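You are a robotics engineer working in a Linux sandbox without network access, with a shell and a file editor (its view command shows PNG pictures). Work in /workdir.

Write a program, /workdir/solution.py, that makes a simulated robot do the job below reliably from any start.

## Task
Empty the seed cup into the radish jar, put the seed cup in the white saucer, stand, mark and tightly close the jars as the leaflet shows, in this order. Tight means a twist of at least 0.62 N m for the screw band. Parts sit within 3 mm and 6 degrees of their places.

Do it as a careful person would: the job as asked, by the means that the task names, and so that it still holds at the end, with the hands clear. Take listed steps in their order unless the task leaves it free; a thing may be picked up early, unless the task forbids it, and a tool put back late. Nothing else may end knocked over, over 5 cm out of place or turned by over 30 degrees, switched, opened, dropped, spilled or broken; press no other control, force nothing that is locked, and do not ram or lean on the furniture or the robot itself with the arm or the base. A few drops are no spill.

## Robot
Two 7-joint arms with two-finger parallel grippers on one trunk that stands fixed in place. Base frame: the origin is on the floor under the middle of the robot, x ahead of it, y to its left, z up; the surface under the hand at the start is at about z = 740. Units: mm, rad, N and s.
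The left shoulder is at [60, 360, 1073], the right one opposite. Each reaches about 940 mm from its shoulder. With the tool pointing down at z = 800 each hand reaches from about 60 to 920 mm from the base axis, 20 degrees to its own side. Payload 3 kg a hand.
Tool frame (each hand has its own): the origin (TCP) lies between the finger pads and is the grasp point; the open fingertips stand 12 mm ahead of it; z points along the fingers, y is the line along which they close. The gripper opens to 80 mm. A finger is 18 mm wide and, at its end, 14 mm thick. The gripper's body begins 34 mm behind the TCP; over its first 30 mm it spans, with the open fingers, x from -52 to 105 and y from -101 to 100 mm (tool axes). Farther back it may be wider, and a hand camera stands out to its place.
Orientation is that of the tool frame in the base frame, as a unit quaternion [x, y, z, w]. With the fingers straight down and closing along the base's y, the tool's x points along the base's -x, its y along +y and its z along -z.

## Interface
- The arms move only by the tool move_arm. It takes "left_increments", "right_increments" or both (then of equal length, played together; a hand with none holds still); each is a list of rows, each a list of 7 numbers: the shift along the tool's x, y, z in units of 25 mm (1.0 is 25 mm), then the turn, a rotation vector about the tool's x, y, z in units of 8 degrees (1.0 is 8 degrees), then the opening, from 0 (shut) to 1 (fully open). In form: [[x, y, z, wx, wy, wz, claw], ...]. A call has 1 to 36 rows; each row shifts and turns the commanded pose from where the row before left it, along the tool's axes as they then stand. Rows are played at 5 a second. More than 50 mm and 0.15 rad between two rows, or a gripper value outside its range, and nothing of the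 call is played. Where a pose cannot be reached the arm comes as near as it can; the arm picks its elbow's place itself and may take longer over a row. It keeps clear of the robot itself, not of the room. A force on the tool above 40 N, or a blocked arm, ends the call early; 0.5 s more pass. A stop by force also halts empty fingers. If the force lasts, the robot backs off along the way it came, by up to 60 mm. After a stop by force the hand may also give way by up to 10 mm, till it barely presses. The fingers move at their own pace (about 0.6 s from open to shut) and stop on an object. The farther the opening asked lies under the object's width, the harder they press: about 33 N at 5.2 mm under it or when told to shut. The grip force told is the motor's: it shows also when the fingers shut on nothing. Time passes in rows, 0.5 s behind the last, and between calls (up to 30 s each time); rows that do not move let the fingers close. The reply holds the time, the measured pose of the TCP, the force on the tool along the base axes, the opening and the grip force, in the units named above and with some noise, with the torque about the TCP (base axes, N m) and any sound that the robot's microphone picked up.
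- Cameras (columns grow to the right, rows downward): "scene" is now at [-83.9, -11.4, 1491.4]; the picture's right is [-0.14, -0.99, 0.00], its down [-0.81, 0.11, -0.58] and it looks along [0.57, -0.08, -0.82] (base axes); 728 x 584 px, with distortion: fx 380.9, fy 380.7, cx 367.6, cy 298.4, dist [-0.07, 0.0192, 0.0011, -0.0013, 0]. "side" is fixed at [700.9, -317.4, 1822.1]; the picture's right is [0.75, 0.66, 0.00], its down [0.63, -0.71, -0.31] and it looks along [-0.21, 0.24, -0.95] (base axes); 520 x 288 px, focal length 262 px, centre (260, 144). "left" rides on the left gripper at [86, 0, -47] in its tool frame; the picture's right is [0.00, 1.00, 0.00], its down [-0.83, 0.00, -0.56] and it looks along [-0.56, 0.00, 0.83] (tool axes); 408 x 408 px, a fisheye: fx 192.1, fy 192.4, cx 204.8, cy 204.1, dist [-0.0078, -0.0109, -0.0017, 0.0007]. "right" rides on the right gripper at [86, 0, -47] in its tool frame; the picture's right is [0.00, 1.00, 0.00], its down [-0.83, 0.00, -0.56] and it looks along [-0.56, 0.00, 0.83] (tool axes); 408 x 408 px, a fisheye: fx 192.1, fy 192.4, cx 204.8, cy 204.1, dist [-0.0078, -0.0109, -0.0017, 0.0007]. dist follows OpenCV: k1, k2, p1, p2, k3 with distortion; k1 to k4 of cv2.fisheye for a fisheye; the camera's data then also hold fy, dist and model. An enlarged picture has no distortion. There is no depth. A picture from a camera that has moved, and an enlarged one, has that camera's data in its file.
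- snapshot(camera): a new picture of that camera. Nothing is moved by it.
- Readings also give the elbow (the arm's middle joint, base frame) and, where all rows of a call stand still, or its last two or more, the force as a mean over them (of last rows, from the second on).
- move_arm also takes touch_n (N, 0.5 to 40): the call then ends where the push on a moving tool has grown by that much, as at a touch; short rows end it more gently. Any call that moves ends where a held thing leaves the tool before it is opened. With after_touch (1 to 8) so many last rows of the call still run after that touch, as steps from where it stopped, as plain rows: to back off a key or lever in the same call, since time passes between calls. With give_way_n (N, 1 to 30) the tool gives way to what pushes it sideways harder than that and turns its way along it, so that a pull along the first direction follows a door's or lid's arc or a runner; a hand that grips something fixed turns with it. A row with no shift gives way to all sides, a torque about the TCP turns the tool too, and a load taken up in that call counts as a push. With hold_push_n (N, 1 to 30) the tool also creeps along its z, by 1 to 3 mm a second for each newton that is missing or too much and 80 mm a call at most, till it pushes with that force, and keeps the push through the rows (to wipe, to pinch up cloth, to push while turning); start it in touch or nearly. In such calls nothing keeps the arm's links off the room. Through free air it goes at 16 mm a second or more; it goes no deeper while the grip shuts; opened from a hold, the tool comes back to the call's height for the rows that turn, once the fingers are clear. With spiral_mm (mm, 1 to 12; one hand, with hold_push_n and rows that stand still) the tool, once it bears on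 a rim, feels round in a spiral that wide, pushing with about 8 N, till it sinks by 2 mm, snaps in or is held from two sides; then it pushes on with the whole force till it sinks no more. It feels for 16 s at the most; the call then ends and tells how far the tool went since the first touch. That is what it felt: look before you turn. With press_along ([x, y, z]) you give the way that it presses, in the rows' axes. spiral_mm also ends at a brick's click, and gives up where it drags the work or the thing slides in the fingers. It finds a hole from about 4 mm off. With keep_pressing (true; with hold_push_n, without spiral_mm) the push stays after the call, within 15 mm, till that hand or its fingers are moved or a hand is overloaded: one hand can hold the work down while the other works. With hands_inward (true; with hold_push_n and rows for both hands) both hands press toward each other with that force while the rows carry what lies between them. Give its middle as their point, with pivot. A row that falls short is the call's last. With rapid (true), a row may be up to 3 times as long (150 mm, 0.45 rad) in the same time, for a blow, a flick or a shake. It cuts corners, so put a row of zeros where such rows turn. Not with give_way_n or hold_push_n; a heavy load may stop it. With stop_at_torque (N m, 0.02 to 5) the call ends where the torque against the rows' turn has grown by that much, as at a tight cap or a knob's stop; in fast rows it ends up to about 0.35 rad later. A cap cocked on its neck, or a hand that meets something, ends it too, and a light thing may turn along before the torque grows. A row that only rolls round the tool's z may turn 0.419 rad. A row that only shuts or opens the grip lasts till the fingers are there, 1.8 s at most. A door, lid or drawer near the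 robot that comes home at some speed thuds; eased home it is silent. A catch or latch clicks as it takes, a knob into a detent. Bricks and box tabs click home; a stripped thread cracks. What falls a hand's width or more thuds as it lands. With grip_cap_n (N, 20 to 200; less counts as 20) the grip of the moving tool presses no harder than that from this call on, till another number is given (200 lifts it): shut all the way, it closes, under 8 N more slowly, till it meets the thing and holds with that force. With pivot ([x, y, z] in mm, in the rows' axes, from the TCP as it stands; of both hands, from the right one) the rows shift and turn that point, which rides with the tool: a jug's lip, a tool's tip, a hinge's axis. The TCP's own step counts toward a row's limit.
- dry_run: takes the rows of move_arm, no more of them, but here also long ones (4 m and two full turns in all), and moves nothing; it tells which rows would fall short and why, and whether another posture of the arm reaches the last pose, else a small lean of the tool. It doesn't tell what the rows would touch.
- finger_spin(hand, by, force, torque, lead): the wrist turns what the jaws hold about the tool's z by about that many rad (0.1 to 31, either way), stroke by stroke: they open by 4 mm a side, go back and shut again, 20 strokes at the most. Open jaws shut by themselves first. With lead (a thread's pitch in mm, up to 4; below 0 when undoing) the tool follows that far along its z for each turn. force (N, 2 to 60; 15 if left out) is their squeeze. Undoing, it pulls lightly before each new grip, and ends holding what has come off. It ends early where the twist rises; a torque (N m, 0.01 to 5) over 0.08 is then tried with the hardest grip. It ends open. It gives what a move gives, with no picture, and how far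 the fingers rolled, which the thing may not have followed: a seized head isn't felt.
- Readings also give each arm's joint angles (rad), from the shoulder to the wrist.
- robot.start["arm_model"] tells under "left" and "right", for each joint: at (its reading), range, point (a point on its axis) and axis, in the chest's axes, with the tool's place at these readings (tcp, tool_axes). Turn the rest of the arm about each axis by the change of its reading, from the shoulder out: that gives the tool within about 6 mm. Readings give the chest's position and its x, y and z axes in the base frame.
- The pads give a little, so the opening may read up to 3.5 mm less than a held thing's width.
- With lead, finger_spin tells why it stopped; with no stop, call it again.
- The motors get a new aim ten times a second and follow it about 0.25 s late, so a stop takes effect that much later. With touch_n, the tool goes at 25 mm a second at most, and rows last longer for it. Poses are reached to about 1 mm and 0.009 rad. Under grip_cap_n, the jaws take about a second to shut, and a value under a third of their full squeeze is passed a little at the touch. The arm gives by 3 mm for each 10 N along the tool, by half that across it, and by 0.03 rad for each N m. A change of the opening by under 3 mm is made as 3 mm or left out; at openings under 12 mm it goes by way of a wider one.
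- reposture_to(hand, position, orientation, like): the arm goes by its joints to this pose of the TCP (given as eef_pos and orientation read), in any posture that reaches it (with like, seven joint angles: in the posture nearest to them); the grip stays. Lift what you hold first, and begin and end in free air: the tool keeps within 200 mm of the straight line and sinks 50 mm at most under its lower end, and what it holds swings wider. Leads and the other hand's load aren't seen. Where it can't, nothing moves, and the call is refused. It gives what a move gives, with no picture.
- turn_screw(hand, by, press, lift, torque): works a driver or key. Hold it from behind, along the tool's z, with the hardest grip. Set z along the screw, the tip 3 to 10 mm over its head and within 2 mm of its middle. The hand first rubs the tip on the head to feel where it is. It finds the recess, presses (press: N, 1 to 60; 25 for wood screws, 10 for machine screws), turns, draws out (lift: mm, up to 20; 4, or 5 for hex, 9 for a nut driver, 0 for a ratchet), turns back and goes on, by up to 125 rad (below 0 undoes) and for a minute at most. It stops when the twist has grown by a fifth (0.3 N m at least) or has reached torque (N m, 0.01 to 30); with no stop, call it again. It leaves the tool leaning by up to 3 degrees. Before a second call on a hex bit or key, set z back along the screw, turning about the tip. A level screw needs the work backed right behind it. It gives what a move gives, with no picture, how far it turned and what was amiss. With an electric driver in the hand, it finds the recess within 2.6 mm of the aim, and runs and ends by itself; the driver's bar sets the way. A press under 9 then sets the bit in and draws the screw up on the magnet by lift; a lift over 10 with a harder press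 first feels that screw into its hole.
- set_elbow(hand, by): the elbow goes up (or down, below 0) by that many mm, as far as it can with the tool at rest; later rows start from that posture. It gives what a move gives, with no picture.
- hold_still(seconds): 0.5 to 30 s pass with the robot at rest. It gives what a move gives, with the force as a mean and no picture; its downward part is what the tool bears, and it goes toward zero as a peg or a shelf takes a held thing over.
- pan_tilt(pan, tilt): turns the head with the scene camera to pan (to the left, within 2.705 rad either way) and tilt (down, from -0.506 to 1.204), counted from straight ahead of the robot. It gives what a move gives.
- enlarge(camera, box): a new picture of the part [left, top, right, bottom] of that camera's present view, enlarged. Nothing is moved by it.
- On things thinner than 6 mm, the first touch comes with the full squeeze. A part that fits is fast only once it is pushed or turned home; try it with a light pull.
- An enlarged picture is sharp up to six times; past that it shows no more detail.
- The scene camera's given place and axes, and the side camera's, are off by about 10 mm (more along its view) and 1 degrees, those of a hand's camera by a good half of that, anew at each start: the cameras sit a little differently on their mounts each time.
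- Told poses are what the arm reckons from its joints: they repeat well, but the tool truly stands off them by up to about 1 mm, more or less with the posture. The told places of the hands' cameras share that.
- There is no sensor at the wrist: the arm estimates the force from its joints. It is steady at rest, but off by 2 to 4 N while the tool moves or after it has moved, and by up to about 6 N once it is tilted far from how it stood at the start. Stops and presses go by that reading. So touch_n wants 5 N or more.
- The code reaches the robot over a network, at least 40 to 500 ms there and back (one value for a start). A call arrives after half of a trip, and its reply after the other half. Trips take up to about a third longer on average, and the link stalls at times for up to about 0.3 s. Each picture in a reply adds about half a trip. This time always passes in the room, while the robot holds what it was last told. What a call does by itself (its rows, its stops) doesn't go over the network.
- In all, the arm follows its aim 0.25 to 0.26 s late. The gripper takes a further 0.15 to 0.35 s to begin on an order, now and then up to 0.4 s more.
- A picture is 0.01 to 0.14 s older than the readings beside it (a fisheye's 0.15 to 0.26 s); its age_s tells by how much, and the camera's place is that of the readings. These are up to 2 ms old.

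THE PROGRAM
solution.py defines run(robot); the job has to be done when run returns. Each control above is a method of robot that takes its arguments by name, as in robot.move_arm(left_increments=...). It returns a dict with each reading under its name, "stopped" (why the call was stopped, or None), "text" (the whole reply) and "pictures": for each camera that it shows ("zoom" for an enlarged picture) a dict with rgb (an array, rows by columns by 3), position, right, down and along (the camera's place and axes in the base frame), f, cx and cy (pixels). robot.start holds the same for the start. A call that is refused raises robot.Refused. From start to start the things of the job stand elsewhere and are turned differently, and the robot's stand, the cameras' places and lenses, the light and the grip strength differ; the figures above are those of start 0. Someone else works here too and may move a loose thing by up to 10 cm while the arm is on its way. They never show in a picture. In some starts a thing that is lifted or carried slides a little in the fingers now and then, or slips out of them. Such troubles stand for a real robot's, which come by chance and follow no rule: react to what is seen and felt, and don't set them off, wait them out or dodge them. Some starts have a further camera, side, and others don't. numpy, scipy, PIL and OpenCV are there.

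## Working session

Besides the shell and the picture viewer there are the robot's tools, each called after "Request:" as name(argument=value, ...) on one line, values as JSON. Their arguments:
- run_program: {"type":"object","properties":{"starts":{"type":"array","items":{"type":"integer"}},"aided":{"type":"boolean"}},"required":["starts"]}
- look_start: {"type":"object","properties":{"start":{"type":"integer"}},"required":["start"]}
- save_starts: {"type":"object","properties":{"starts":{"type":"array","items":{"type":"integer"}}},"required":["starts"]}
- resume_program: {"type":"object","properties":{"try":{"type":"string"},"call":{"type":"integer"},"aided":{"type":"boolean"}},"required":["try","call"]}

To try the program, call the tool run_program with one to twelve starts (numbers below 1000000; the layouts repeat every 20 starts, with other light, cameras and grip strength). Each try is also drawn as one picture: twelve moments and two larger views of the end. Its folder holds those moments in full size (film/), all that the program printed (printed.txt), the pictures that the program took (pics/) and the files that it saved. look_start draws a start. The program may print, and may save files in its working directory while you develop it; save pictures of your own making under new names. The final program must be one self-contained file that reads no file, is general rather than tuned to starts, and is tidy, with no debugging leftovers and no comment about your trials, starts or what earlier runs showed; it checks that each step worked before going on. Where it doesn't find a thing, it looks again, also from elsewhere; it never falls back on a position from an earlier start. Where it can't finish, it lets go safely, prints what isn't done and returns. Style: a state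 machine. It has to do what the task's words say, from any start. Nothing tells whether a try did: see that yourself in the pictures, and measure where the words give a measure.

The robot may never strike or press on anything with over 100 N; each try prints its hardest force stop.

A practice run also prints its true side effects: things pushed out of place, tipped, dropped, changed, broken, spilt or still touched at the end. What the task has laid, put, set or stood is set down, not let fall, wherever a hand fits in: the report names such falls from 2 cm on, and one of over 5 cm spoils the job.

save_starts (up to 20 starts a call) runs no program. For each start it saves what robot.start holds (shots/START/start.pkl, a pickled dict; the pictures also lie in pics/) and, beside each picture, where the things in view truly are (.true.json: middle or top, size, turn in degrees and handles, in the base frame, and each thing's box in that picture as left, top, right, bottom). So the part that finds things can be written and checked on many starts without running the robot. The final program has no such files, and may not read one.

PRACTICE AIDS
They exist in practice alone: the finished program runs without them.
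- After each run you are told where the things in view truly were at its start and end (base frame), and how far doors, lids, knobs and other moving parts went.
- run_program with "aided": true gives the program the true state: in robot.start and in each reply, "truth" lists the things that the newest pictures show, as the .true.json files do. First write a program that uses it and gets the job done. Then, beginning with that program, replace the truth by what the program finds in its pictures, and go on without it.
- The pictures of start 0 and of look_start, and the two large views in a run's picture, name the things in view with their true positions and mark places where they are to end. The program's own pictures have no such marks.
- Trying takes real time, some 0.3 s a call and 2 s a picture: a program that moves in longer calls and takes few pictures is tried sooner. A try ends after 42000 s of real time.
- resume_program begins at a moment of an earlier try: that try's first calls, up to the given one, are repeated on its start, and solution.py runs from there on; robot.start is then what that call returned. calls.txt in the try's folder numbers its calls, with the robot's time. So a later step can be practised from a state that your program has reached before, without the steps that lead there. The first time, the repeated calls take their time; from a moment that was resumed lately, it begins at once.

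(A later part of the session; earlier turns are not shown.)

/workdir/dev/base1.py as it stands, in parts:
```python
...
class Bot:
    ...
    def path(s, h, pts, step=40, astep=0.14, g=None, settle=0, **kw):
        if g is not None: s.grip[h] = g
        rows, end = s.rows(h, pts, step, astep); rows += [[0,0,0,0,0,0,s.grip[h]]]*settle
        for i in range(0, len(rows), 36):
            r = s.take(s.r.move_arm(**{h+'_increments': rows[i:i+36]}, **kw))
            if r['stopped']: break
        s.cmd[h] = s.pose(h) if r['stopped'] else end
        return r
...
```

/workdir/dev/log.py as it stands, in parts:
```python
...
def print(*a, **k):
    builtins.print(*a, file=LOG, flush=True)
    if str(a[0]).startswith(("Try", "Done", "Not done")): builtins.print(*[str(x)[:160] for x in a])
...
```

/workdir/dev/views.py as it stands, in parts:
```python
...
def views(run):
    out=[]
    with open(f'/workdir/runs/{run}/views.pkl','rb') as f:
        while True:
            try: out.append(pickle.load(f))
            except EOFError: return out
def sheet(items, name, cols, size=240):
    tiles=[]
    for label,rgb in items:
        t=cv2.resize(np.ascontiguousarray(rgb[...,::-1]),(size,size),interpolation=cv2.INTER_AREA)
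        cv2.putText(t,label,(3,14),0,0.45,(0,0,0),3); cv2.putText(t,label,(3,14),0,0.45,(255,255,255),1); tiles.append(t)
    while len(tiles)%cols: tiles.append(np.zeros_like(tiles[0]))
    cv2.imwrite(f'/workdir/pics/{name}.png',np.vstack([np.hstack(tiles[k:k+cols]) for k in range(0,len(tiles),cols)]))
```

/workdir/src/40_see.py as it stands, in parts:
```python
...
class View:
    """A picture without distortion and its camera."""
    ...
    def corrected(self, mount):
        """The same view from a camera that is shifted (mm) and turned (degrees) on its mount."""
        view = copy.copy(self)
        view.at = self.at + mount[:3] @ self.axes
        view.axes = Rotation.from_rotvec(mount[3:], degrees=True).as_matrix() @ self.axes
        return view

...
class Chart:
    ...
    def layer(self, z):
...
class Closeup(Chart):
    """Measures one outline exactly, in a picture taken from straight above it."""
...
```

```bash
cd /workdir && cat src/10_head.py src/20_arm.py src/50_plan.py src/60_scene.py
```

```text
"""Sprouting jars: pour the seed, then stand, mark and tightly close the three jars.

Lengths are in mm and angles in degrees, in the base frame. A pose of a hand is
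(x, y, z, yaw, lean): at yaw 0 and lean 0 the fingers point down and the hand's camera
is on the robot's side; a positive lean swings the fingers away from the camera's side.
"""
import copy
from collections import Counter, namedtuple
from contextlib import suppress
from functools import partial
from itertools import islice, product

import cv2
import numpy as np
from scipy.ndimage import map_coordinates
from scipy.optimize import least_squares, minimize
from scipy.spatial.distance import cdist
from scipy.spatial.transform import Rotation

TABLE = 740.0


class Trouble(Exception):
    """A step did not work."""


class Missing(Trouble):
    """A thing is not seen where it should be."""


class NoWay(Trouble):
    """A hand cannot get to where it should go."""


def first(items):
    return next(iter(items), None)


def heading(angle):
    """Level unit vectors (x, y) at these angles."""
    angle = np.radians(angle)
    return np.stack([np.cos(angle), np.sin(angle)], -1)


def bearing(vector):
    return np.degrees(np.arctan2(vector[1], vector[0]))


def wrap(angle, period=360.0):
    return (angle + period / 2) % period - period / 2


def tool_axes(yaw, lean):
    """Rotation matrices of the tool frame."""
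    yaw, lean = np.broadcast_arrays(np.radians(yaw), np.radians(lean))
    cy, sy, cl, sl = np.cos(yaw), np.sin(yaw), np.cos(lean), np.sin(lean)
    rows = [[-cy * cl, -sy, cy * sl], [-sy * cl, cy, sy * sl], [-sl, 0 * cy, -cl]]
    return np.stack([np.stack(row, -1) for row in rows], -2)


def pose(xy, z, yaw, lean=0.0):
    """Poses from their parts, which may be arrays."""
    xy = np.asarray(xy, float)
    return np.stack(np.broadcast_arrays(xy[..., 0], xy[..., 1], z, yaw, lean), -1).astype(float)


def lifted(xy, z):
    return pose(xy, z, 0)[..., :3]


def at_height(poses, z):
    poses = np.array(poses, float)
    poses[..., 2] = z
    return poses


def subdivide(ways, step, turn):
    """Evenly spaced poses along ways (way, corner, 5), without the first corner."""
    parts = []
    for k in range(ways.shape[1] - 1):
        leg = ways[:, k + 1] - ways[:, k]
        count = max(np.linalg.norm(leg[:, :3], axis=1).max() / step,
                    np.linalg.norm(leg[:, 3:], axis=1).max() / turn, 1.0)
        share = np.linspace(0, 1, int(np.ceil(count)) + 1)[1:]
        parts.append(ways[:, k, None] + share[:, None] * leg[:, None])
    return np.concatenate(parts, 1)


# ---------------------------------------------------------------- arms and hands

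# Joint angles at a hand's home. With the elbow out, the wrist is freer to lean the hand forward.
ELBOW_UP = np.array([0, -0.36, -0.09, 2.32, -0.03, 1.18, -1.11])
ELBOW_OUT = np.array([0.7, -0.48, -0.68, 2.31, -0.32, 1.23, -0.87])
WIDEST_VIEW = 62.0  # how far from a hand camera's axis a picture can be enlarged


class Arm:
    """Kinematics of one arm, to foresee how it will follow a way."""

    def __init__(self, start, name):
        model = start["arm_model"][name]
        chest = np.array(start["chest axes"], float).T
        origin = np.array(start["chest position"], float)
        self.rest = np.array(model["at"], float)
        self.limits = np.array(model["range"], float)
        self.limits[3, 0] = 0.68  # keeps the elbow from straightening
        self.points = np.array(model["point"]) @ chest.T + origin
        self.axes = np.array(model["axis"]) @ chest.T
        self.axes /= np.linalg.norm(self.axes, axis=1)[:, None]
        self.tcp = chest @ model["tcp"] + origin
        self.tool = chest @ np.array(model["tool_axes"]).T
        self.skews = [np.cross(np.eye(3), axis) for axis in self.axes]

    def forward(self, joints):
        """TCP, tool axes, joint points and joint axes for rows of joint angles."""
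        turn, shift = np.tile(np.eye(3), (len(joints), 1, 1)), np.zeros((len(joints), 3))
        points, axes = [], []
        for point, axis, skew, angle in zip(self.points, self.axes, self.skews, (joints - self.rest).T):
            points.append(turn @ point + shift)
            axes.append(turn @ axis)
            angle = angle[:, None, None]
            turn = turn @ (np.eye(3) + np.sin(angle) * skew + (1 - np.cos(angle)) * (skew @ skew))
            shift = points[-1] - turn @ point
        return turn @ self.tcp + shift, turn @ self.tool, np.stack(points, 1), np.stack(axes, 1)

    def follow(self, joints, poses):
        """Follows poses (way, step, 5) by the least joint motion.

        Gives the joint angles, the wrist's and the elbow's places and the miss at each step.
        """
        joints = np.tile(joints, (len(poses), 1)).astype(float)
        track, links, misses = [], [], []
        for goal in poses.transpose(1, 0, 2):
            wanted = tool_axes(goal[:, 3], goal[:, 4])
            for _ in range(3):
                tcp, tool, points, axes = self.forward(joints)
                twist = np.cross(tool, wanted, axis=1).sum(2) / 2
                error = np.hstack([(goal[:, :3] - tcp) / 1000, twist])
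                jac = np.concatenate([np.cross(axes, (tcp[:, None] - points) / 1000), axes], 2)
                gram = jac.transpose(0, 2, 1) @ jac + 1e-4 * np.eye(6)
                joints = joints + np.clip(jac @ np.linalg.solve(gram, error[..., None]), -0.3, 0.3)[..., 0]
            track.append(joints)
            links.append(points[:, [5, 3]])
            misses.append(1000 * np.linalg.norm(error[:, :3], axis=1))
        return np.stack(track, 1), np.stack(links, 1), np.stack(misses, 1)

    def stretch(self, poses):
        """Least distance from the shoulder to the wrist at these poses (719 at full stretch)."""
        along = tool_axes(poses[..., 3], poses[..., 4])[..., 2]
        reach = poses[..., :3] - 207 * along - self.points[1]
        axial = (reach * along).sum(-1)
        return np.hypot(axial, np.sqrt((reach ** 2).sum(-1) - axial ** 2) - 88)


class Hand:
    """Moves one hand along ways of poses and keeps its readings."""

    def __init__(self, robot, name):
        self.robot, self.name = robot, name
        self.side = 1 if name == "left" else -1
        self.arm = Arm(robot.start, name)
        self.opening = 80.0
        self.held, self.origin = None, None  # the load, and the pose at which it was gripped
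        self.hang, self.ahead = 0.0, 0.0  # how far the load's foot is under the TCP, and ahead of it
        self.width = 0.0  # the gap on the load
        self.mount = np.zeros(6)
        self.home = pose((500, 400 * self.side), 1120, -60 * self.side)
        self.yaws = -60 * self.side + np.arange(-210.0, 211, 15)
        self.read(robot.start)
        self.aim_at, self.aim_axes = self.at, self.axes
        self.goal = pose(self.at[:2], self.at[2], bearing(self.axes[:, 1]) - 90)
        self.lens = robot.start["pictures"][name]
        self.lens_axes = np.array([self.lens[k] for k in ("right", "down", "along")]) @ self.axes
        self.lens_told = (self.lens["position"] - self.at) @ self.axes

    @property
    def lens_at(self):
        """The camera's place in the tool frame."""
        return self.lens_told + self.mount[:3] @ self.lens_axes

    def look(self, points):
        """An enlarged picture that shows these points, as far as the lens allows."""
        lens = self.lens
        seen = ((points - self.at) @ self.axes - self.lens_at) @ self.lens_axes.T
        aside = np.linalg.norm(seen[:, :2], axis=1, keepdims=True)
        angles = np.arctan2(aside, seen[:, 2:]) * seen[:, :2] / aside
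        frame = np.array([angles.min(0), angles.max(0)])
        frame *= min(np.radians(WIDEST_VIEW) / np.linalg.norm(abs(frame).max(0)), 1)
        frame = np.clip([lens["cx"], lens["cy"]] + lens["f"] * frame, 0, lens["rgb"].shape[1::-1])
        reply = self.robot.enlarge(camera=self.name, box=[int(v) for v in frame.ravel()])
        return View(reply["pictures"]["zoom"]).corrected(self.mount)

    def look_at(self, xy, z, span):
        """An enlarged picture of a level disc round a place."""
        return self.look(lifted(xy + span * heading(np.arange(0, 360, 30)), z))

    def holds(self):
        """Whether the fingers are as far apart as their load is wide."""
        return abs(self.gap - self.width) < 3

    def unload(self):
        """Gives up the load."""
        thing, self.held, self.hang, self.ahead = self.held, None, 0.0, 0.0
        return thing

    def strayed(self):
        """Whether the arm stands otherwise than if it had come straight from its home."""
        track = self.arm.follow(ELBOW_UP, subdivide(np.array([[self.home, self.goal]]), 25, 8))[0]
        return np.abs(track[0, -1] - self.joints).max() > 0.6

    def read(self, reply):
        self.at = np.array(reply[self.name + "_eef_pos"], float)
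        self.axes = Rotation.from_quat(reply[self.name + "_orientation"]).as_matrix()
        self.joints = np.array(reply[self.name + "_joint angles"], float)
        self.force = np.array(reply[self.name + "_contact_force"], float)
        self.moment = np.array(reply[self.name + "_moment"], float)
        self.gap = float(reply[self.name + "_finger_gap"])
        self.reply = reply

    def sync(self):
        """Takes the measured pose for the one that the next rows start from."""
        self.aim_at, self.aim_axes = self.at, self.axes
        yaw = self.goal[3] + wrap(bearing(self.axes[:, 1]) - 90 - self.goal[3])
        self.goal = pose(self.at[:2], self.at[2], yaw, np.degrees(np.arctan2(-self.axes[2, 0], -self.axes[2, 2])))

    def play(self, rows, **options):
        rows = [[float(v) for v in row] + [float(np.clip(self.opening / 80, 0, 1))] for row in rows]
        self.read(self.robot.move_arm(**{self.name + "_increments": rows}, **options))
        return self.reply["stopped"]

    def move(self, *corners, step=40.0, turn=8.0, **options):
        """Goes through the corners; tells why it stopped early, if it did."""
        poses = subdivide(np.array([[self.goal, *corners]], float), step, turn)[0]
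        for part in np.array_split(poses, int(np.ceil(len(poses) / 36))):
            rows = []
            for place, axes in zip(part[:, :3], tool_axes(part[:, 3], part[:, 4])):
                twist = Rotation.from_matrix(self.aim_axes.T @ axes).as_rotvec(degrees=True)
                rows.append([*(self.aim_axes.T @ (place - self.aim_at) / 25), *(twist / 8)])
                self.aim_at, self.aim_axes = place, axes
            self.goal = part[-1]
            stopped = self.play(rows, **options)
            if stopped or "out of reach" in self.reply["text"]:
                self.sync()
                return stopped or "out of reach"
        return None

    def go(self, *corners, **options):
        """Goes through the corners, where nothing should be in the way."""
        stopped = self.move(*corners, **options)
        if stopped:
            raise Trouble(f"the {self.name} hand was {stopped}")

    def reposture(self, goal, joints):
        """Goes to a pose by the joints, into the posture nearest to these angles."""
        orientation = Rotation.from_matrix(tool_axes(*goal[3:])).as_quat()
        self.read(self.robot.reposture_to(hand=self.name, position=goal[:3].tolist(), orientation=orientation.tolist(),
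                                          like=joints.tolist()))
        self.sync()

    def roll(self, angle, rate=20.0, **options):
        """Turns about the fingers' axis, clockwise as seen from behind them."""
        count = int(np.ceil(abs(angle) / rate))
        self.aim_axes = self.aim_axes @ Rotation.from_euler("z", angle, degrees=True).as_matrix()
        self.goal = self.goal - [0, 0, 0, angle, 0]
        stopped = self.play([[0, 0, 0, 0, 0, angle / count / 8]] * count, **options)
        if stopped or "hold_push_n" in options:
            self.sync()
        return stopped

    def rest(self, rows=3):
        self.play([[0] * 6] * rows)

    def jaws(self, opening, **options):
        self.opening = opening
        self.play([[0] * 6], **options)

    def trim(self, goal):
        """Goes to a pose in free air and corrects it by its measured error."""
        self.go(goal, step=20)
        for gain in (0.8, 0.5):
            wanted = tool_axes(goal[3], goal[4])
            shift = goal[:3] - self.at
            twist = Rotation.from_matrix(self.axes.T @ wanted).as_rotvec(degrees=True)
            if np.linalg.norm(shift) < 0.4 and np.linalg.norm(twist) < 0.3:
                break
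            self.play([[*(gain * wanted.T @ shift / 25), *(gain * twist / 8)]])


# ---------------------------------------------------------------- ways that touch nothing

CARRY = 905.0  # height of the TCP at which the fingers clear everything but the leaflet
SURROUNDINGS = [(700, y, 0, 400, 200, 0, TABLE + 60) for y in (-780, 780)] + [(700, 0, 0, 900, 900, 0, TABLE)]


def lattice(xs, ys, zs):
    return np.stack(np.meshgrid(xs, ys, zs), -1).reshape(-1, 3)


def hand_shape(opening):
    """Points on the hand, in the tool frame."""
    across = np.linspace(-102, 102, 15)
    parts = [lattice([0], across, [-34]), lattice([-52, -40], [-25, 0, 25], [-44, -63, -82]),
             lattice([68, 87, 106], [-14, 0, 14], [-32, -50, -68]), lattice([45, 70], [0], [-90])]
    parts += [lattice([-x, x], across, [z]) for x, z in ((19, -34), (23, -58), (28, -84), (32, -110))]
    parts += [lifted(45 * heading(np.arange(0, 360, 30)), z) for z in (-110, -165)]
    parts += [lifted(90 * heading(np.arange(-96, 97, 24)), z) for z in (-120, -165)]
    for side in (1, -1):
        parts.append(lattice([-9, 0, 9], side * (opening / 2 + np.array([0, 7, 14])), [12, 0]))
        parts.append(lattice([-11, 11], side * (opening / 2 + np.array([10, 27])), [-16, -28]))
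    return np.vstack(parts)


def room(points, blocks):
    """Distance of points from the blocks. Heights are known better and count threefold."""
    least = np.full(points.shape[:-1], np.inf, np.float32)
    x, y, z = np.moveaxis(points.astype(np.float32), -1, 0)
    for bx, by, turn, depth, width, rounding, top in blocks:
        near = 3 * (z - top) < 60
        (c, s), dx, dy = heading(turn), x[near] - bx, y[near] - by
        aside = np.hypot(np.maximum(abs(c * dx + s * dy) - depth, 0), np.maximum(abs(c * dy - s * dx) - width, 0))
        least[near] = np.minimum(least[near], np.maximum(aside - rounding, 3 * (z[near] - top)))
    return np.minimum(least, 60)


def hand_room(poses, shape, blocks):
    points = np.einsum("...ij,pj->...pi", tool_axes(poses[..., 3], poses[..., 4]), shape)
    return room(points + poses[..., None, :3], blocks).min(-1)


def routes(start, *goals, height=CARRY):
    """Ways from a pose up, across and down to the first goals, and on through the others."""
    goals = np.broadcast_arrays(*(np.atleast_2d(goal) for goal in goals))
    starts = np.broadcast_to(start, goals[0].shape)
    over = [at_height(end, np.maximum(end[:, 2], height)) for end in (starts, goals[0])]
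    return np.stack([starts, *over, *goals], 1)


def rank_ways(arm, joints, ways, costs, shape, blocks, margin=5.0, reserve=0.1):
    """The ways that the arm can follow without touching anything, with their last joints, best first."""
    costs = costs + np.abs(np.diff(ways[..., 3:], axis=1)).sum((1, 2)) / 150
    stretch = arm.stretch(ways).max(1)
    clear = hand_room(ways[:, 3:], shape, blocks).min(1)
    costs = costs + np.maximum(stretch - 670, 0) / 15 + np.maximum(24 - clear, 0) / 5
    order = [k for k in np.argsort(costs) if stretch[k] < 708 and clear[k] > margin]
    for start in range(0, len(order), 16):
        batch = np.array(order[start:start + 16])
        poses = subdivide(ways[batch], 25, 8)
        track, links, miss = arm.follow(joints, poses)
        spare = np.minimum(track - arm.limits[:, 0], arm.limits[:, 1] - track).min((1, 2))
        jump = np.abs(np.diff(track, axis=1)).max((1, 2))
        forearm = links[:, :, :1] + np.linspace(0, 0.6, 4)[:, None] * np.diff(links, axis=2)
        forearm = forearm[..., None, :] + 60 * np.vstack([np.eye(3), -np.eye(3)])
        away = np.linalg.norm(poses[..., :3] - ways[batch, :1, :3], axis=2) > 60
        clear = np.where(away, hand_room(poses, shape, blocks), 60).min(1)
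        good = (spare > reserve) & (jump < 0.6) & (miss.max(1) < 3) & (clear > margin)
        good &= room(forearm, blocks).min((1, 2, 3)) > 10
        total = costs[batch] + 5 * np.maximum(0.4 - spare, 0) + 6 * np.maximum(jump - 0.2, 0)
        for k in np.argsort(total):
            if good[k]:
                yield ways[batch[k]], track[k, -1]


# ---------------------------------------------------------------- what stands where

TOP_VIEW = {"jar": joined(map(ring, (24.9, 24.9, 20.9))), "label": ring(29.2), "cup": joined(map(ring, (20, 18.3))),
            "saucer": ring(46.6), "screen": ring(24.5), "band": joined(map(ring, (28, 19.65))),
            "well": ring(WELL_RADIUS), "marker": MARKER_VIEW, "slot": SLOT_VIEW, **LYING_VIEW}
TOP_VIEW["closed jar"], TOP_VIEW["upturned band"] = TOP_VIEW["band"], joined(map(ring, (28, 17.9)))
LEAST_SCORE = {"jar": 0.9, "closed jar": 0.9, "cup": 1.1, "saucer": 1.3, "screen": 1.5, "band": 1.5, "marker": 1.3,
               "jar board": 1.0, "band board": 1.0, "leaflet": 0.7, "stand": 1.4}
HEAD_ERROR = 25.0  # how far from its true place the head's camera may show a thing


class Scene:
    """Keeps track of the things, by the head's camera and by the hands' cameras."""

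    def __init__(self, robot):
        self.robot = robot
        self.head, self.pairs, self.known = None, [], []
        self.boards = [Thing("jar board"), Thing("band board")]
        self.leaflet, self.stand, self.saucer, self.cup = map(Thing, ("leaflet", "stand", "saucer", "cup"))
        self.jars, self.markers = ({seed: Thing(kind, seed=seed) for seed in SEEDS} for kind in ("jar", "marker"))
        self.screens, self.bands = ({seed: Thing(kind) for seed in SEEDS} for kind in ("screen", "band"))
        self.fixtures = [*self.boards, self.leaflet]
        self.parts = [thing for group in (self.jars, self.markers, self.screens, self.bands) for thing in group.values()]

    def loose(self):
        """The things that are not at their last places yet."""
        return [thing for thing in (self.stand, self.saucer, self.cup, *self.parts) if not thing.placed]

    def pile(self, xy):
        """The small things that stand at a place, one on the other."""
        return [thing for thing in self.known if thing.kind in (*RADIUS, "marker") and np.linalg.norm(thing.xy - xy) < 12]

    def blocks(self, *without):
        return SURROUNDINGS + [block for thing in self.known if thing not in without for block in thing.blocks()]

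    def ground(self, xy, thing):
        """The heights on which a thing would stand at these places."""
        on_board = np.any([(abs(board.own(xy)) < BOARD_HALF).all(-1) for board in self.boards], axis=0)
        on_stand = (abs(self.stand.own(xy)) < STAND_HALF).all(-1)
        hole = self.stand.slot if thing.kind == "marker" else self.stand.well
        in_hole = np.any([np.linalg.norm(xy - hole(seed), axis=-1) < 20 for seed in SEEDS], axis=0)
        in_hole &= thing.kind not in LYING_VIEW
        return np.select([in_hole, on_stand, on_board], [WELL_FLOOR, STAND_TOP, BOARD_FLOOR], TABLE)[()]

    def close(self, seed):
        """A jar with its screen and its band counts as one thing from now on."""
        jar = self.jars[seed]
        jar.kind, jar.xy = "closed jar", self.bands[seed].xy
        self.known = [thing for thing in self.known if thing not in (self.screens[seed], self.bands[seed])]

    def free(self, points, *without):
        """How far places lie from all that stands up from the table and the boards, and from the table's edge."""
        edge = min(board.xy[0] for board in self.boards) - BOARD_HALF[0] - 12
        blocks = [block for block in self.blocks(*without) if block[-1] > BOARD_FLOOR]
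        return np.minimum(room(lifted(points, TABLE), blocks), points[..., 0] - edge)

    def free_places(self, thing, side):
        """Level places for a thing on one half of the table, the near and open ones first."""
        spots = lattice(np.arange(460, 790, 20.0), side * np.arange(-40, 461, 20.0), [0])[:, :2]
        spots = spots[self.free(spots, thing) > RADIUS.get(thing.kind, 36) + 20]
        tall = [other.xy for other in (self.cup, *self.jars.values()) if other is not thing]
        openness = 2 * np.minimum(np.linalg.norm(spots[:, None] - tall, axis=2).min(1), 170)
        return spots[np.argsort(np.linalg.norm(spots - thing.xy, axis=1) - openness - np.minimum(side * spots[:, 1], 200))]

    def head_views(self):
        if self.head is None:
            self.robot.pan_tilt(pan=0.0, tilt=0.8)
            self.head = self.robot.snapshot(camera="scene")["pictures"]["scene"]
        whole, views = View(self.head), []
        for side in (1, -1):
            corners = np.array([(x, side * y, z) for y in (-40, 570) for x, z in ((390, TABLE), (990, TABLE), (880, 870))])
            pixels = whole.project(corners)
            frame = np.clip([pixels.min(0), pixels.max(0)], 0, self.head["rgb"].shape[1::-1])
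            reply = self.robot.enlarge(camera="scene", box=[int(v) for v in frame.ravel()])
            views.append(View(reply["pictures"]["zoom"]))
        return views

    def bias(self, xy):
        """The head camera's error at a place, and how unsure that is, from what the hands have measured.

        Only the most measurements that agree count, as a thing may have been moved in between.
        """
        def kernel(a, b):
            return HEAD_ERROR ** 2 + 0.02 ** 2 * (a - [650, 0]) @ (b - [650, 0]).T

        xy = np.atleast_2d(xy)
        if not self.pairs:
            return np.zeros(2), HEAD_ERROR
        seen, true = np.array(self.pairs).transpose(1, 0, 2)
        agree = cdist(true - seen, true - seen) < 9 + 0.055 * cdist(seen, seen)
        sound = agree[np.argmax(agree.sum(1) - np.linalg.norm(true - seen, axis=1) / 1000)]
        seen, true = seen[sound], true[sound]
        weights = np.linalg.solve(kernel(seen, seen) + 2.5 ** 2 * np.eye(len(seen)), kernel(seen, xy))[:, 0]
        return weights @ (true - seen), float(np.sqrt(kernel(xy, xy)[0, 0] - weights @ kernel(seen, xy)[:, 0]))

    def doubt(self, thing):
        """How unsure a thing's place is."""
        if thing.seen is not None:
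            return self.bias(thing.seen)[1]
        return 0.0 if thing.measured else 6.0

    def note(self, thing, seen, turn, by_head):
        """Takes over a surveyed place, unless a hand's camera has told it better."""
        xy = seen + self.bias(seen)[0] if by_head else seen
        if thing not in self.known:
            self.known.append(thing)
        elif thing.measured and np.linalg.norm(xy - thing.xy) < 12 and abs(wrap(turn - thing.turn)) < 5:
            return
        thing.xy, thing.turn, thing.seen, thing.measured = xy, turn, seen if by_head else None, False

    def correct(self, thing, xy):
        """Takes over a measured place, and learns the head camera's error from it."""
        if thing.seen is not None:
            self.pairs.append((thing.seen, xy))
        thing.xy, thing.seen, thing.measured, thing.absent = xy, None, True, []
        for other in self.known:
            if other.seen is not None:
                other.xy = other.seen + self.bias(other.seen)[0]

    def before_leaflet(self, places):
        """Which places lie in the working area, and not where the leaflet's drawings show."""
        back, aside = np.moveaxis(self.leaflet.own(places), -1, 0)
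        return ((back < 0) | (abs(aside) > 260)) & (abs(places[..., 1]) < 570)

    def patches(self, views, fallen, by_head):
        """The places at which the views show a patch in the colour of a fallen thing."""
        chart = Survey(views)
        places = chart.xy + by_head * self.bias((650, 0))[0]
        scores = chart.patches(fallen.seed, BOARD_FLOOR + 0.7 * HEIGHT[fallen.kind]) * self.before_leaflet(places)
        for _ in range(4):
            score, xy = chart.peak(scores)
            if score > 0.5:
                yield xy + by_head * self.bias(xy)[0]
            scores = scores * ~chart.near(xy, 50)

    def search(self, chart, places, thing, others):
        """The score, place and turn of the best match for a thing, away from the others."""
        if thing in self.boards:
            return chart.board(1 if thing.kind == "jar board" else -1)
        if thing is self.leaflet:
            return chart.leaflet()
        if thing is self.stand:
            return chart.stand()
        if thing.kind == "marker":
            on_rack = (abs(self.boards[1].own(places) - [100, 0]) < [25, 110]).all(-1)
            return *chart.peak(chart.scores("marker", BOARD_FLOOR, thing.seed) * on_rack), self.boards[1].turn
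        allowed = self.before_leaflet(places)
        if thing.kind in ("jar", "cup", "saucer"):
            allowed &= places[..., 1] > -150
        for other in others:
            allowed &= np.linalg.norm(places - other.xy, axis=-1) > 38
        for xy in thing.absent:
            allowed &= np.linalg.norm(places - xy, axis=-1) > 20
        feet = self.ground(places, thing)
        scores = sum(chart.scores(thing.kind, foot, thing.seed) * (feet == foot) for foot in np.unique(feet))
        likely = 0.3 * thing.measured * (np.linalg.norm(places - thing.xy, axis=-1) < 14)
        return *chart.peak((scores + likely) * allowed), 0.0

    def survey(self, views, things, by_head):
        """Looks for these things in the views, and gives those that it has not found."""
        chart, missing = Survey(views), list(things)
        places = chart.xy + by_head * self.bias((650, 0))[0]
        for thing in things:
            others = [other for other in self.known if other.kind in RADIUS and other not in missing
                      and (thing, other) != (self.cup, self.saucer)]
            score, xy, turn = self.search(chart, places, thing, others)
            if score > LEAST_SCORE[thing.kind]:
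                self.note(thing, xy, float(turn), by_head)
                missing.remove(thing)
                if thing.kind in (*RADIUS, "marker"):
                    thing.foot = self.ground(thing.xy, thing)
        return missing
```

```bash
cd /workdir && cat dev/views.py dev/e17.py dev/log.py && cat runs/057_start121/printed.txt | tail -40
```

```text
import pickle, glob, numpy as np, cv2
def views(run):
    out=[]
    with open(f'/workdir/runs/{run}/views.pkl','rb') as f:
        while True:
            try: out.append(pickle.load(f))
            except EOFError: return out
def sheet(items, name, cols, size=240):
    tiles=[]
    for label,rgb in items:
        t=cv2.resize(np.ascontiguousarray(rgb[...,::-1]),(size,size),interpolation=cv2.INTER_AREA)
        cv2.putText(t,label,(3,14),0,0.45,(0,0,0),3); cv2.putText(t,label,(3,14),0,0.45,(255,255,255),1); tiles.append(t)
    while len(tiles)%cols: tiles.append(np.zeros_like(tiles[0]))
    cv2.imwrite(f'/workdir/pics/{name}.png',np.vstack([np.hstack(tiles[k:k+cols]) for k in range(0,len(tiles),cols)]))


FLIP = [True]
_sb = LogJob.sight_band
def sight_band(self, hand, band, xy, rise, within):
    s, f = _sb(self, hand, band, xy, rise, within)
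    t = self.robot.true("band", f.xy); self.say("  sight_band", xy, rise, f"score {s:.2f}", f.xy, "turn", f.turn, "tilt", f.tilt, "true", t)
    self.keep("tipped", hand, xy=xy, rise=rise, within=within, true=t, found=(s, f.xy, f.turn, f.tilt))
    return s, f
LogJob.sight_band = sight_band
NAMES["lying band"] = "screw band"


# ================= dev only
import builtins, pickle
LOG = open("log.txt", "w")
def print(*a, **k):
    builtins.print(*a, file=LOG, flush=True)
    if str(a[0]).startswith(("Try", "Done", "Not done")): builtins.print(*[str(x)[:160] for x in a])
np.set_printoptions(precision=1, suppress=True, linewidth=200)
NAMES = {"jar": "jar", "cup": "seed cup", "saucer": "saucer", "screen": "screen", "band": "screw band", "marker": "marker", "stand": "stand", "well": None, "slot": None, "label": "jar", "closed jar": "screw band", "lying jar": "jar", "lying closed jar": "jar", "lying marker": "marker", "upturned band": "screw band", "lying band": "screw band"}
PEEK = True


class Spy:
    def __init__(self, robot):
        self._r, self.truth, self.t, self.n = robot, robot.start.get("truth") or [], 0, 0
        self.start, self.Refused, self.pic = robot.start, robot.Refused, None

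    def __getattr__(self, name):
        def call(**kw):
            reply = getattr(self._r, name)(**kw)
            self.n += 1
            self.t = reply.get("t", self.t)
            if reply.get("pictures"):
                self.truth, self.pic = reply.get("truth") or [], reply["pictures"].get("zoom")
            for l in reply["text"].split("\n"):
                if "sound" in l.lower() or "heard" in l.lower(): print(f"   [{self.n}] {l[:150]}")
            if reply.get("stopped") and "as was asked" not in str(reply["stopped"]): print(f"   [{self.n}] stopped: {reply['stopped'][:200]}")
            return reply
        return call

    def true(self, kind, xy):
        c = [t for t in self.truth if NAMES[kind] and t["name"].endswith(NAMES[kind])]
        if not c: return None
        t = min(c, key=lambda t: np.linalg.norm(np.array((t.get("centre") or t["top"])[:2]) - xy))
        return np.array(t.get("centre") or t["top"], float), t.get("tilt"), t.get("yaw"), t.get("foot_top_z")


class LogJob(Job):
    def say(self, *a): print(f"[{self.robot.n} {self.robot.t:.0f}s]", *a, flush=True)

    def keep(self, tag, hand, **more):
        with open("views.pkl", "ab") as f:
            pickle.dump(dict(tag=tag, n=self.robot.n, pic=self.robot.pic, at=hand.at, axes=hand.axes, mount=hand.mount, goal=hand.goal, hang=hand.hang, origin=hand.origin, truth=self.robot.truth, **more), f)

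    def peek(self, hand, what):
        if not PEEK or "truth" not in self.robot.start or hand.held.kind == "stand": return
        hand.look_at(hand.at[:2], hand.at[2] - (15 if hand.held.kind == "marker" else 0), 42)
        t = self.robot.true(hand.held.kind, hand.at[:2])
        self.keep(what, hand, kind=hand.held.kind, true=t)
        if t:
            d = t[0] - hand.at; own = heading(np.array([hand.goal[3], hand.goal[3] + 90])) @ d[:2]
            self.say("  ", what, hand.held, "yaw", round(hand.goal[3]), "own", own, "dz", round(d[2], 1), "tilt", t[1], "gap", hand.gap, "grip", hand.reply[hand.name + "_finger_force"])

    def sight(self, hand, kind, xy, z, turn=None, within=8.0):
        out = super().sight(hand, kind, xy, z, turn, within)
        t = self.robot.true(kind, out[1])
        cam = hand.at + hand.axes @ hand.lens_at
        self.say("  sight", kind, f"h {cam[2] - z:.0f} aside {np.linalg.norm(cam[:2] - xy):.0f} score {out[0]:.2f}", out[1], "moved", out[1] - xy, "dz", round(out[3] - z, 1), "err", None if t is None else out[1] - t[0][:2], "tilt", t and t[1])
        self.keep("sight", hand, kind=kind, xy=xy, z=z, turn=turn, within=within, true=t)
        return out

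    def calibrate(self, hand):
        super().calibrate(hand); self.say("  mount", hand.mount.round(2).tolist())

    def take(self, hand, thing, way):
        super().take(hand, thing, way); self.peek(hand, "took")

    def lower(self, hand, way, slack=SLIDE, play=None):
        self.peek(hand, "over"); move = hand.move
        def spy(*a, **k):
            r = move(*a, **k)
            if k.get("touch_n"): self.say("   landed", hand.at - way[-1, :3], "" if r else "no stop")
            return r
        hand.move = spy
        try: super().lower(hand, way, slack, play)
        finally: del hand.move

    def seed_left(self, hand):
        r = super().seed_left(hand); self.say("  seed left", r); self.keep("seed", hand); return r

    def stroke(self, hand, band):
        f = band.foot; r = Job.stroke(hand, band); self.say("  stroke", round(f, 1), round(band.foot, 1), r); return r

    def twist(self):
        top, hold, roll, seq, gaps = self.right, self.left, self.right.roll, [], []
        def spy(*a, **k):
            r = roll(*a, **k); seq.append((top.moment[2], -top.reply["left_moment"][2])); gaps.append(top.gap); return r
        top.roll = spy
        try: r = super().twist()
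        finally: del top.roll
        self.say("  twist", round(r, 2), "grip", top.reply["right_finger_force"], top.reply["left_finger_force"], " ".join(f"{10 * a:.0f}/{10 * b:.0f}" for a, b in seq), "gap", min(gaps), hold.gap, "F", top.force)
        self.peek(top, "twisted")
        return r

    def overlook(self, hand):
        self.say("  overlook", hand.name); return super().overlook(hand)


def run(robot):
    job = LogJob(Spy(robot))
    def logged(name, f):
        def g(): job.say(name); f()
        return g
    job.states = [s._replace(action=logged(s.name, s.action)) for s in job.states]
    job.run()
    job.say("end")
Trying to put a band on the lentil jar: no band is seen where it was
Trying to recover: the right hand was stopped in row 23 (right hand): the held thing left the tool; the commanded pose is now the measured one
Trying to put a band on the lentil jar: no band is seen where it was
Trying to recover: the right hand was out of reach
Trying to recover: the right hand was out of reach
Trying to recover: the right hand was out of reach
Trying to recover: the right hand was out of reach
Trying to recover: the right hand was out of reach
Trying to recover: the right hand was out of reach
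Trying to recover: the right hand was out of reach
Not done: put a band on the lentil jar; take the hands away
```

```bash
cd /workdir && cat dev/e13.py dev/res.py; cat /tmp/e.py; cat build.py; grep -n "tipped\|sight_band" runs/057_start121/log.txt | head -60
```

```text
def run(robot):
    job = restore(Spy(robot), LAYOUT, calibrate=(), cls=LogJob); sc = job.scene
    import re
    for h, m in zip(job.hands, re.findall(r"mount (\[.*\])", open(f"/workdir/runs/{FROM}/log.txt").read())): h.mount = np.array(eval(m))
    job.robot.truth = []; TWEAK(job)
    job.states = [s._replace(action=(lambda s: lambda: (job.say(s.name), s.action()))(s)) for s in job.states if not s.name.startswith(SKIP) or s.thing]
    job.passed = {s for s in job.states if s.thing and s.thing.placed}
    job.states.insert(0, State("begin", lambda: None))
    job.run()
SKIP = ("find", "set up", "empty", "bring", "check the seed")
LAYOUT = 0
def TWEAK(job): pass


# ================= dev only: resumed experiments
import pickle, builtins
np.set_printoptions(precision=2, suppress=True, linewidth=200)
class Resumed:
    def __init__(self, robot, layout):
        self._r, self.Refused = robot, robot.Refused
        base = pickle.load(open(f'/workdir/shots/{layout}/start.pkl', 'rb'))
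        now = dict(robot.hold_still(seconds=0.5))
        pics = {h: robot.snapshot(camera=h)["pictures"][h] for h in ("left", "right")}
        self.start = {**base, **now, "pictures": pics, "arm_model": base["arm_model"]}
    def __getattr__(self, name): return getattr(self._r, name)
def truth(robot, hand, kind):
    r = robot.snapshot(camera=hand.name)
    c = [t for t in r.get("truth", []) if t["name"].endswith(kind)]
    if not c: return None
    t = min(c, key=lambda t: np.linalg.norm(np.array((t.get("centre") or t["top"])[:2]) - hand.at[:2]))
    return {k: v for k, v in t.items() if k not in ("size", "name", "box")}

def restore(robot, layout, calibrate=("right",), cls=None):
    """a Job whose belief is taken from the truth (aided resume)"""
    robot = Spy(Resumed(robot._r, layout)) if hasattr(robot, "_r") else Resumed(robot, layout); job = (cls or Job)(robot); sc = job.scene
    for h in job.hands:
        h.goal[3] = bearing(h.at[:2] - h.arm.points[1, :2]) - 60 * h.side; h.sync()
        j7 = h.joints[6]; best = None
        for k in (-360, 0, 360):
            g = h.goal + [0, 0, 0, k, 0]; e = np.abs(h.arm.follow(ELBOW_UP, subdivide(np.array([[h.home, g]]), 25, 8))[0][0, -1] - h.joints).max()
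            if best is None or e < best[0]: best = (e, g)
        h.goal = best[1]
    job.park_both(); views = sc.head_views(); sc.survey(views, sc.fixtures + [sc.stand], True)
    T = robot.snapshot(camera="scene")["truth"]
    def get(name): return [t for t in T if t["name"] == name and "centre" in t]
    def put(thing, t, placed):
        thing.rests_at(t["centre"][:2], t["foot_top_z"][0]); thing.placed = placed
        if thing not in sc.known: sc.known.append(thing)
    t = get("wooden jar stand")[0]; put(sc.stand, t, True); sc.stand.turn = wrap(t["yaw"] + 90); sc.stand.foot = TABLE
    t = get("seed cup")[0]; put(sc.cup, t, True); sc.saucer.rests_at(t["centre"][:2], sc.cup.foot - 4); sc.saucer.placed = True; sc.known.append(sc.saucer)
    for seed in SEEDS:
        t = get(seed + " jar")[0]; put(sc.jars[seed], t, np.linalg.norm(t["centre"][:2] - sc.stand.well(seed)) < 8)
        t = get(seed + " marker")[0]; put(sc.markers[seed], t, np.linalg.norm(t["centre"][:2] - sc.stand.slot(seed)) < 8); sc.markers[seed].turn = sc.stand.turn if sc.markers[seed].placed else sc.boards[1].turn
    for name, group in (("sprouting screen", sc.screens), ("screw band", sc.bands)):
        left = get(name); todo = []
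        for seed in SEEDS:
            t = [t for t in left if np.linalg.norm(t["centre"][:2] - sc.jars[seed].xy) < 6]
            if t: put(group[seed], t[0], True); left.remove(t[0])
            else: todo.append(seed)
        for seed, t in zip(todo, left): put(group[seed], t, False)
    for seed in SEEDS:
        if sc.bands[seed].placed: sc.close(seed)
    for name in calibrate: job.calibrate(getattr(job, name))
    return job

LAYOUT = 1
SKIP = SKIP + ("mark", "tighten", "check")
def TWEAK(job):

    job.states = [s for s in job.states if not s.name.startswith("mark")]
FROM = "052_start121"
import sys, glob
parts = [open(f).read() for f in sorted(glob.glob('/workdir/src/*.py'))] + [open(f).read() for f in sys.argv[1:]]
open('/workdir/solution.py', 'w').write(''.join(parts).rstrip('\n') + '\n')
7:[33 861s]   sight_band [540 -60] 200 score 0.45 [ 600.97 -102.9 ] turn -100.0 tilt 120 true (array([ 616., -110.,  766.]), 139, -164.0, [735.0, 797.0])
8:[36 870s]   sight_band [ 600.97 -102.9 ] 0 score 0.62 [ 616.57 -111.1 ] turn 90.0 tilt 135 true (array([ 616., -110.,  766.]), 139, -164.0, [735.0, 797.0])
15:[76 942s]   sight_band [540 -60] 200 score 0.41 [ 482.07 -173.97] turn 90.0 tilt 75 true (array([ 631., -213.,  756.]), 180, 139.0, [746.0, 766.0])
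16:[79 951s]   sight_band [ 482.07 -173.97] 0 score 0.39 [ 473.17 -189.87] turn -90.0 tilt 105 true (array([ 631., -213.,  756.]), 180, 139.0, [746.0, 766.0])
17:[82 957s]   sight_band [720 -60] 200 score 0.45 [ 785.07 -102.9 ] turn 0.0 tilt 90 true (array([ 631., -213.,  756.]), 180, 139.0, [746.0, 766.0])
18:[85 966s]   sight_band [ 785.07 -102.9 ] 0 score 0.24 [773.37 -88.  ] turn 0.0 tilt 90 true (array([611., -16., 856.]), 0, 59.0, [845.0, 866.0])
19:[88 972s]   sight_band [ 540 -240] 200 score 0.85 [ 633.77 -211.83] turn 10.0 tilt 165 true (array([ 631., -213.,  756.]), 180, 139.0, [746.0, 766.0])
20:[91 980s]   sight_band [ 633.77 -211.83] 0 score 0.89 [ 631.87 -213.03] turn 70.0 tilt 180 true (array([ 631., -213.,  756.]), 180, 139.0, [746.0, 766.0])
30:[139 1071s]   sight_band [ 540 -240] 200 score 0.47 [ 635.13 -211.83] turn 170.0 tilt 150 true (array([ 629., -215.,  774.]), 90, -45.0, [734.0, 814.0])
31:[142 1080s]   sight_band [ 635.13 -211.83] 0 score 0.34 [ 647.23 -214.43] turn 150.0 tilt 150 true (array([ 629., -215.,  774.]), 90, -45.0, [734.0, 814.0])
32:[145 1085s]   sight_band [ 720 -240] 200 score 0.46 [ 789.17 -162.63] turn 0.0 tilt 90 true (array([ 629., -215.,  774.]), 90, -45.0, [734.0, 814.0])
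33:[148 1094s]   sight_band [ 789.17 -162.63] 0 score 0.24 [ 771.17 -161.03] turn 0.0 tilt 90 true (array([ 629., -215.,  774.]), 90, -45.0, [734.0, 814.0])
34:[151 1100s]   sight_band [540 -60] 200 score 0.40 [ 482.07 -175.33] turn -90.0 tilt 105 true (array([ 629., -215.,  774.]), 90, -45.0, [734.0, 814.0])
35:[154 1109s]   sight_band [ 482.07 -175.33] 0 score 0.39 [ 473.87 -190.53] turn 90.0 tilt 75 true (array([ 629., -215.,  774.]), 90, -45.0, [734.0, 814.0])
36:[157 1115s]   sight_band [720 -60] 200 score 0.45 [ 783.7 -168.5] turn 0.0 tilt 90 true (array([ 629., -215.,  774.]), 90, -45.0, [734.0, 814.0])
37:[160 1123s]   sight_band [ 783.7 -168.5] 0 score 0.25 [ 770.6 -161.3] turn 0.0 tilt 90 true (array([ 629., -215.,  774.]), 90, -45.0, [734.0, 814.0])
38:[163 1130s]   sight_band [ 540 -420] 200 score 0.43 [ 460.2 -417.8] turn 0.0 tilt 105 true (array([ 629., -215.,  774.]), 90, -45.0, [734.0, 814.0])
39:[166 1139s]   sight_band [ 460.2 -417.8] 0 score 0.40 [ 452.7 -415.5] turn 0.0 tilt 105 true (array([ 629., -215.,  774.]), 90, -45.0, [734.0, 814.0])
40:[169 1145s]   sight_band [ 720 -420] 200 score 0.38 [ 741.33 -546.27] turn 160.0 tilt 165 true (array([ 629., -215.,  774.]), 90, -45.0, [734.0, 814.0])
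41:[172 1154s]   sight_band [ 741.33 -546.27] 0 score 0.25 [ 744.33 -546.07] turn -70.0 tilt 120 true (array([ 629., -215.,  774.]), 90, -45.0, [734.0, 814.0])
42:[175 1162s]   sight_band [540 120] 200 score 0.41 [476.6 163.2] turn 90.0 tilt 105 true (array([524., -16., 856.]), 0, 173.0, [845.0, 866.0])
43:[178 1170s]   sight_band [476.6 163.2] 0 score 0.37 [471.9 171.1] turn -90.0 tilt 75 true (array([524., -16., 856.]), 0, 173.0, [845.0, 866.0])
44:[181 1177s]   sight_band [720 120] 200 score 0.41 [720.83 164.57] turn 90.0 tilt 105 true (array([611., -16., 856.]), 0, 59.0, [845.0, 866.0])
45:[184 1186s]   sight_band [720.83 164.57] 0 score 0.38 [720.33 171.07] turn -90.0 tilt 75 true (array([611., -16., 856.]), 0, 59.0, [845.0, 866.0])
46:[187 1192s]   sight_band [540 300] 200 score 0.44 [476.6 408.8] turn 90.0 tilt 75 true (array([524., -16., 856.]), 0, 173.0, [845.0, 866.0])
51:[214 1238s]   sight_band [ 540 -240] 200 score 0.48 [ 633.77 -213.2 ] turn 60.0 tilt 135 true (array([ 629., -215.,  774.]), 90, -45.0, [734.0, 814.0])
52:[217 1246s]   sight_band [ 633.77 -213.2 ] 0 score 0.34 [ 647.27 -213.7 ] turn 150.0 tilt 150 true (array([ 629., -215.,  774.]), 90, -45.0, [734.0, 814.0])
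53:[220 1251s]   sight_band [ 720 -240] 200 score 0.47 [ 789.17 -170.83] turn 0.0 tilt 90 true (array([ 629., -215.,  774.]), 90, -45.0, [734.0, 814.0])
54:[223 1260s]   sight_band [ 789.17 -170.83] 0 score 0.25 [ 771.17 -168.53] turn 0.0 tilt 90 true (array([ 629., -215.,  774.]), 90, -45.0, [734.0, 814.0])
55:[226 1266s]   sight_band [540 -60] 200 score 0.41 [ 482.07 -175.33] turn -90.0 tilt 105 true (array([ 629., -215.,  774.]), 90, -45.0, [734.0, 814.0])
56:[229 1275s]   sight_band [ 482.07 -175.33] 0 score 0.37 [ 473.17 -190.53] turn 90.0 tilt 75 true (array([ 629., -215.,  774.]), 90, -45.0, [734.0, 814.0])
57:[232 1281s]   sight_band [720 -60] 200 score 0.46 [ 783.7 -168.5] turn 0.0 tilt 90 true (array([ 629., -215.,  774.]), 90, -45.0, [734.0, 814.0])
58:[235 1289s]   sight_band [ 783.7 -168.5] 0 score 0.24 [ 770.6 -182.3] turn 0.0 tilt 90 true (array([ 629., -215.,  774.]), 90, -45.0, [734.0, 814.0])
59:[238 1296s]   sight_band [ 540 -420] 200 score 0.44 [ 460.2 -417.8] turn 0.0 tilt 105 true (array([ 629., -215.,  774.]), 90, -45.0, [734.0, 814.0])
60:[241 1305s]   sight_band [ 460.2 -417.8] 0 score 0.40 [ 453.4 -418.3] turn -180.0 tilt 75 true (array([ 629., -215.,  774.]), 90, -45.0, [734.0, 814.0])
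61:[244 1311s]   sight_band [ 720 -420] 200 score 0.36 [ 612.87 -443.77] turn 90.0 tilt 105 true (array([ 629., -215.,  774.]), 90, -45.0, [734.0, 814.0])
62:[247 1319s]   sight_band [ 612.87 -443.77] 0 score 0.28 [ 620.07 -437.97] turn 90.0 tilt 90 true (array([ 629., -215.,  774.]), 90, -45.0, [734.0, 814.0])
63:[250 1327s]   sight_band [540 120] 200 score 0.43 [457.47 186.43] turn -180.0 tilt 75 true (array([524., -16., 856.]), 0, 173.0, [845.0, 866.0])
64:[253 1335s]   sight_band [457.47 186.43] 0 score 0.42 [452.77 194.33] turn 0.0 tilt 105 true (array([524., -16., 856.]), 0, 173.0, [845.0, 866.0])
65:[256 1342s]   sight_band [720 120] 200 score 0.41 [712.63  40.2 ] turn 90.0 tilt 105 true (array([611., -16., 856.]), 0, 59.0, [845.0, 866.0])
66:[259 1350s]   sight_band [712.63  40.2 ] 0 score 0.28 [709.33  38.3 ] turn 90.0 tilt 90 true (array([611., -16., 856.]), 0, 59.0, [845.0, 866.0])
67:[262 1357s]   sight_band [540 300] 200 score 0.44 [458.83 391.03] turn -180.0 tilt 75 true (array([524., -16., 856.]), 0, 173.0, [845.0, 866.0])
72:[289 1405s]   sight_band [ 540 -240] 200 score 0.48 [ 641.97 -214.57] turn -10.0 tilt 150 true (array([ 629., -215.,  774.]), 90, -45.0, [734.0, 814.0])
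73:[292 1414s]   sight_band [ 641.97 -214.57] 0 score 0.34 [ 636.57 -224.87] turn 50.0 tilt 90 true (array([ 629., -215.,  774.]), 90, -45.0, [734.0, 814.0])
74:[295 1419s]   sight_band [ 720 -240] 200 score 0.47 [ 789.17 -172.2 ] turn 0.0 tilt 90 true (array([ 629., -215.,  774.]), 90, -45.0, [734.0, 814.0])
75:[298 1428s]   sight_band [ 789.17 -172.2 ] 0 score 0.25 [ 771.17 -172.  ] turn 0.0 tilt 90 true (array([ 629., -215.,  774.]), 90, -45.0, [734.0, 814.0])
76:[301 1435s]   sight_band [540 -60] 200 score 0.38 [ 482.07 -175.33] turn -90.0 tilt 105 true (array([ 629., -215.,  774.]), 90, -45.0, [734.0, 814.0])
77:[304 1443s]   sight_band [ 482.07 -175.33] 0 score 0.39 [ 473.87 -190.53] turn 90.0 tilt 75 true (array([ 629., -215.,  774.]), 90, -45.0, [734.0, 814.0])
78:[307 1449s]   sight_band [720 -60] 200 score 0.47 [ 783.7  -167.13] turn 0.0 tilt 90 true (array([ 629., -215.,  774.]), 90, -45.0, [734.0, 814.0])
79:[310 1457s]   sight_band [ 783.7  -167.13] 0 score 0.24 [ 771.3  -160.63] turn 0.0 tilt 90 true (array([ 629., -215.,  774.]), 90, -45.0, [734.0, 814.0])
80:[313 1464s]   sight_band [ 540 -420] 200 score 0.43 [ 460.2 -417.8] turn 0.0 tilt 105 true (array([ 629., -215.,  774.]), 90, -45.0, [734.0, 814.0])
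81:[316 1473s]   sight_band [ 460.2 -417.8] 0 score 0.40 [ 453.4 -414.8] turn 0.0 tilt 105 true (array([ 629., -215.,  774.]), 90, -45.0, [734.0, 814.0])
82:[319 1479s]   sight_band [ 720 -420] 200 score 0.37 [ 603.3 -462.9] turn -90.0 tilt 105 true (array([ 629., -215.,  774.]), 90, -45.0, [734.0, 814.0])
83:[322 1487s]   sight_band [ 603.3 -462.9] 0 score 0.29 [ 612.6 -466.9] turn -90.0 tilt 105 true (array([ 629., -215.,  774.]), 90, -45.0, [734.0, 814.0])
84:[325 1494s]   sight_band [540 120] 200 score 0.42 [457.47 186.43] turn -180.0 tilt 75 true (array([524., -16., 856.]), 0, 173.0, [845.0, 866.0])
85:[328 1503s]   sight_band [457.47 186.43] 0 score 0.42 [453.47 194.33] turn 0.0 tilt 105 true (array([524., -16., 856.]), 0, 173.0, [845.0, 866.0])
86:[331 1510s]   sight_band [720 120] 200 score 0.41 [714.    38.83] turn 90.0 tilt 105 true (array([611., -16., 856.]), 0, 59.0, [845.0, 866.0])
87:[334 1518s]   sight_band [714.    38.83] 0 score 0.29 [708.6   38.33] turn 90.0 tilt 90 true (array([611., -16., 856.]), 0, 59.0, [845.0, 866.0])
88:[337 1525s]   sight_band [540 300] 200 score 0.44 [458.83 391.03] turn -180.0 tilt 75 true (array([524., -16., 856.]), 0, 173.0, [845.0, 866.0])
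93:[364 1570s]   sight_band [ 540 -240] 200 score 0.46 [ 632.4  -215.93] turn 160.0 tilt 150 true (array([ 629., -215.,  774.]), 90, -45.0, [734.0, 814.0])
```

```bash
cd /workdir && python3 build.py && cat > dev/t14.py <<'EOF'
import sys; sys.path[:0]=['/workdir','/workdir/dev']
from views import *
import importlib, solution as S
V=[v for v in views('057_start121') if v['tag']=='tipped']
near=[v for v in V if v['true'] is not None and np.linalg.norm(v['true'][0][:2]-v['xy'])<v['within']+10 and v['true'][0][2]<800]
items=[]
for v in near[:12]:
    view=S.View(v['pic']).corrected(v['mount']); c=v['true'][0]
    ch=S.Closeup(view,c[:2],45,0.25); L=np.exp(np.nan_to_num(ch.layer(c[2])))-6
    items.append((f"n{v['n']} rise{v['rise']} t{v['true'][1]}", np.clip(L,0,255).astype(np.uint8)))
sheet(items,'a',4,360)
print(len(near))
EOF
python3 dev/t14.py
```

```text
26
```

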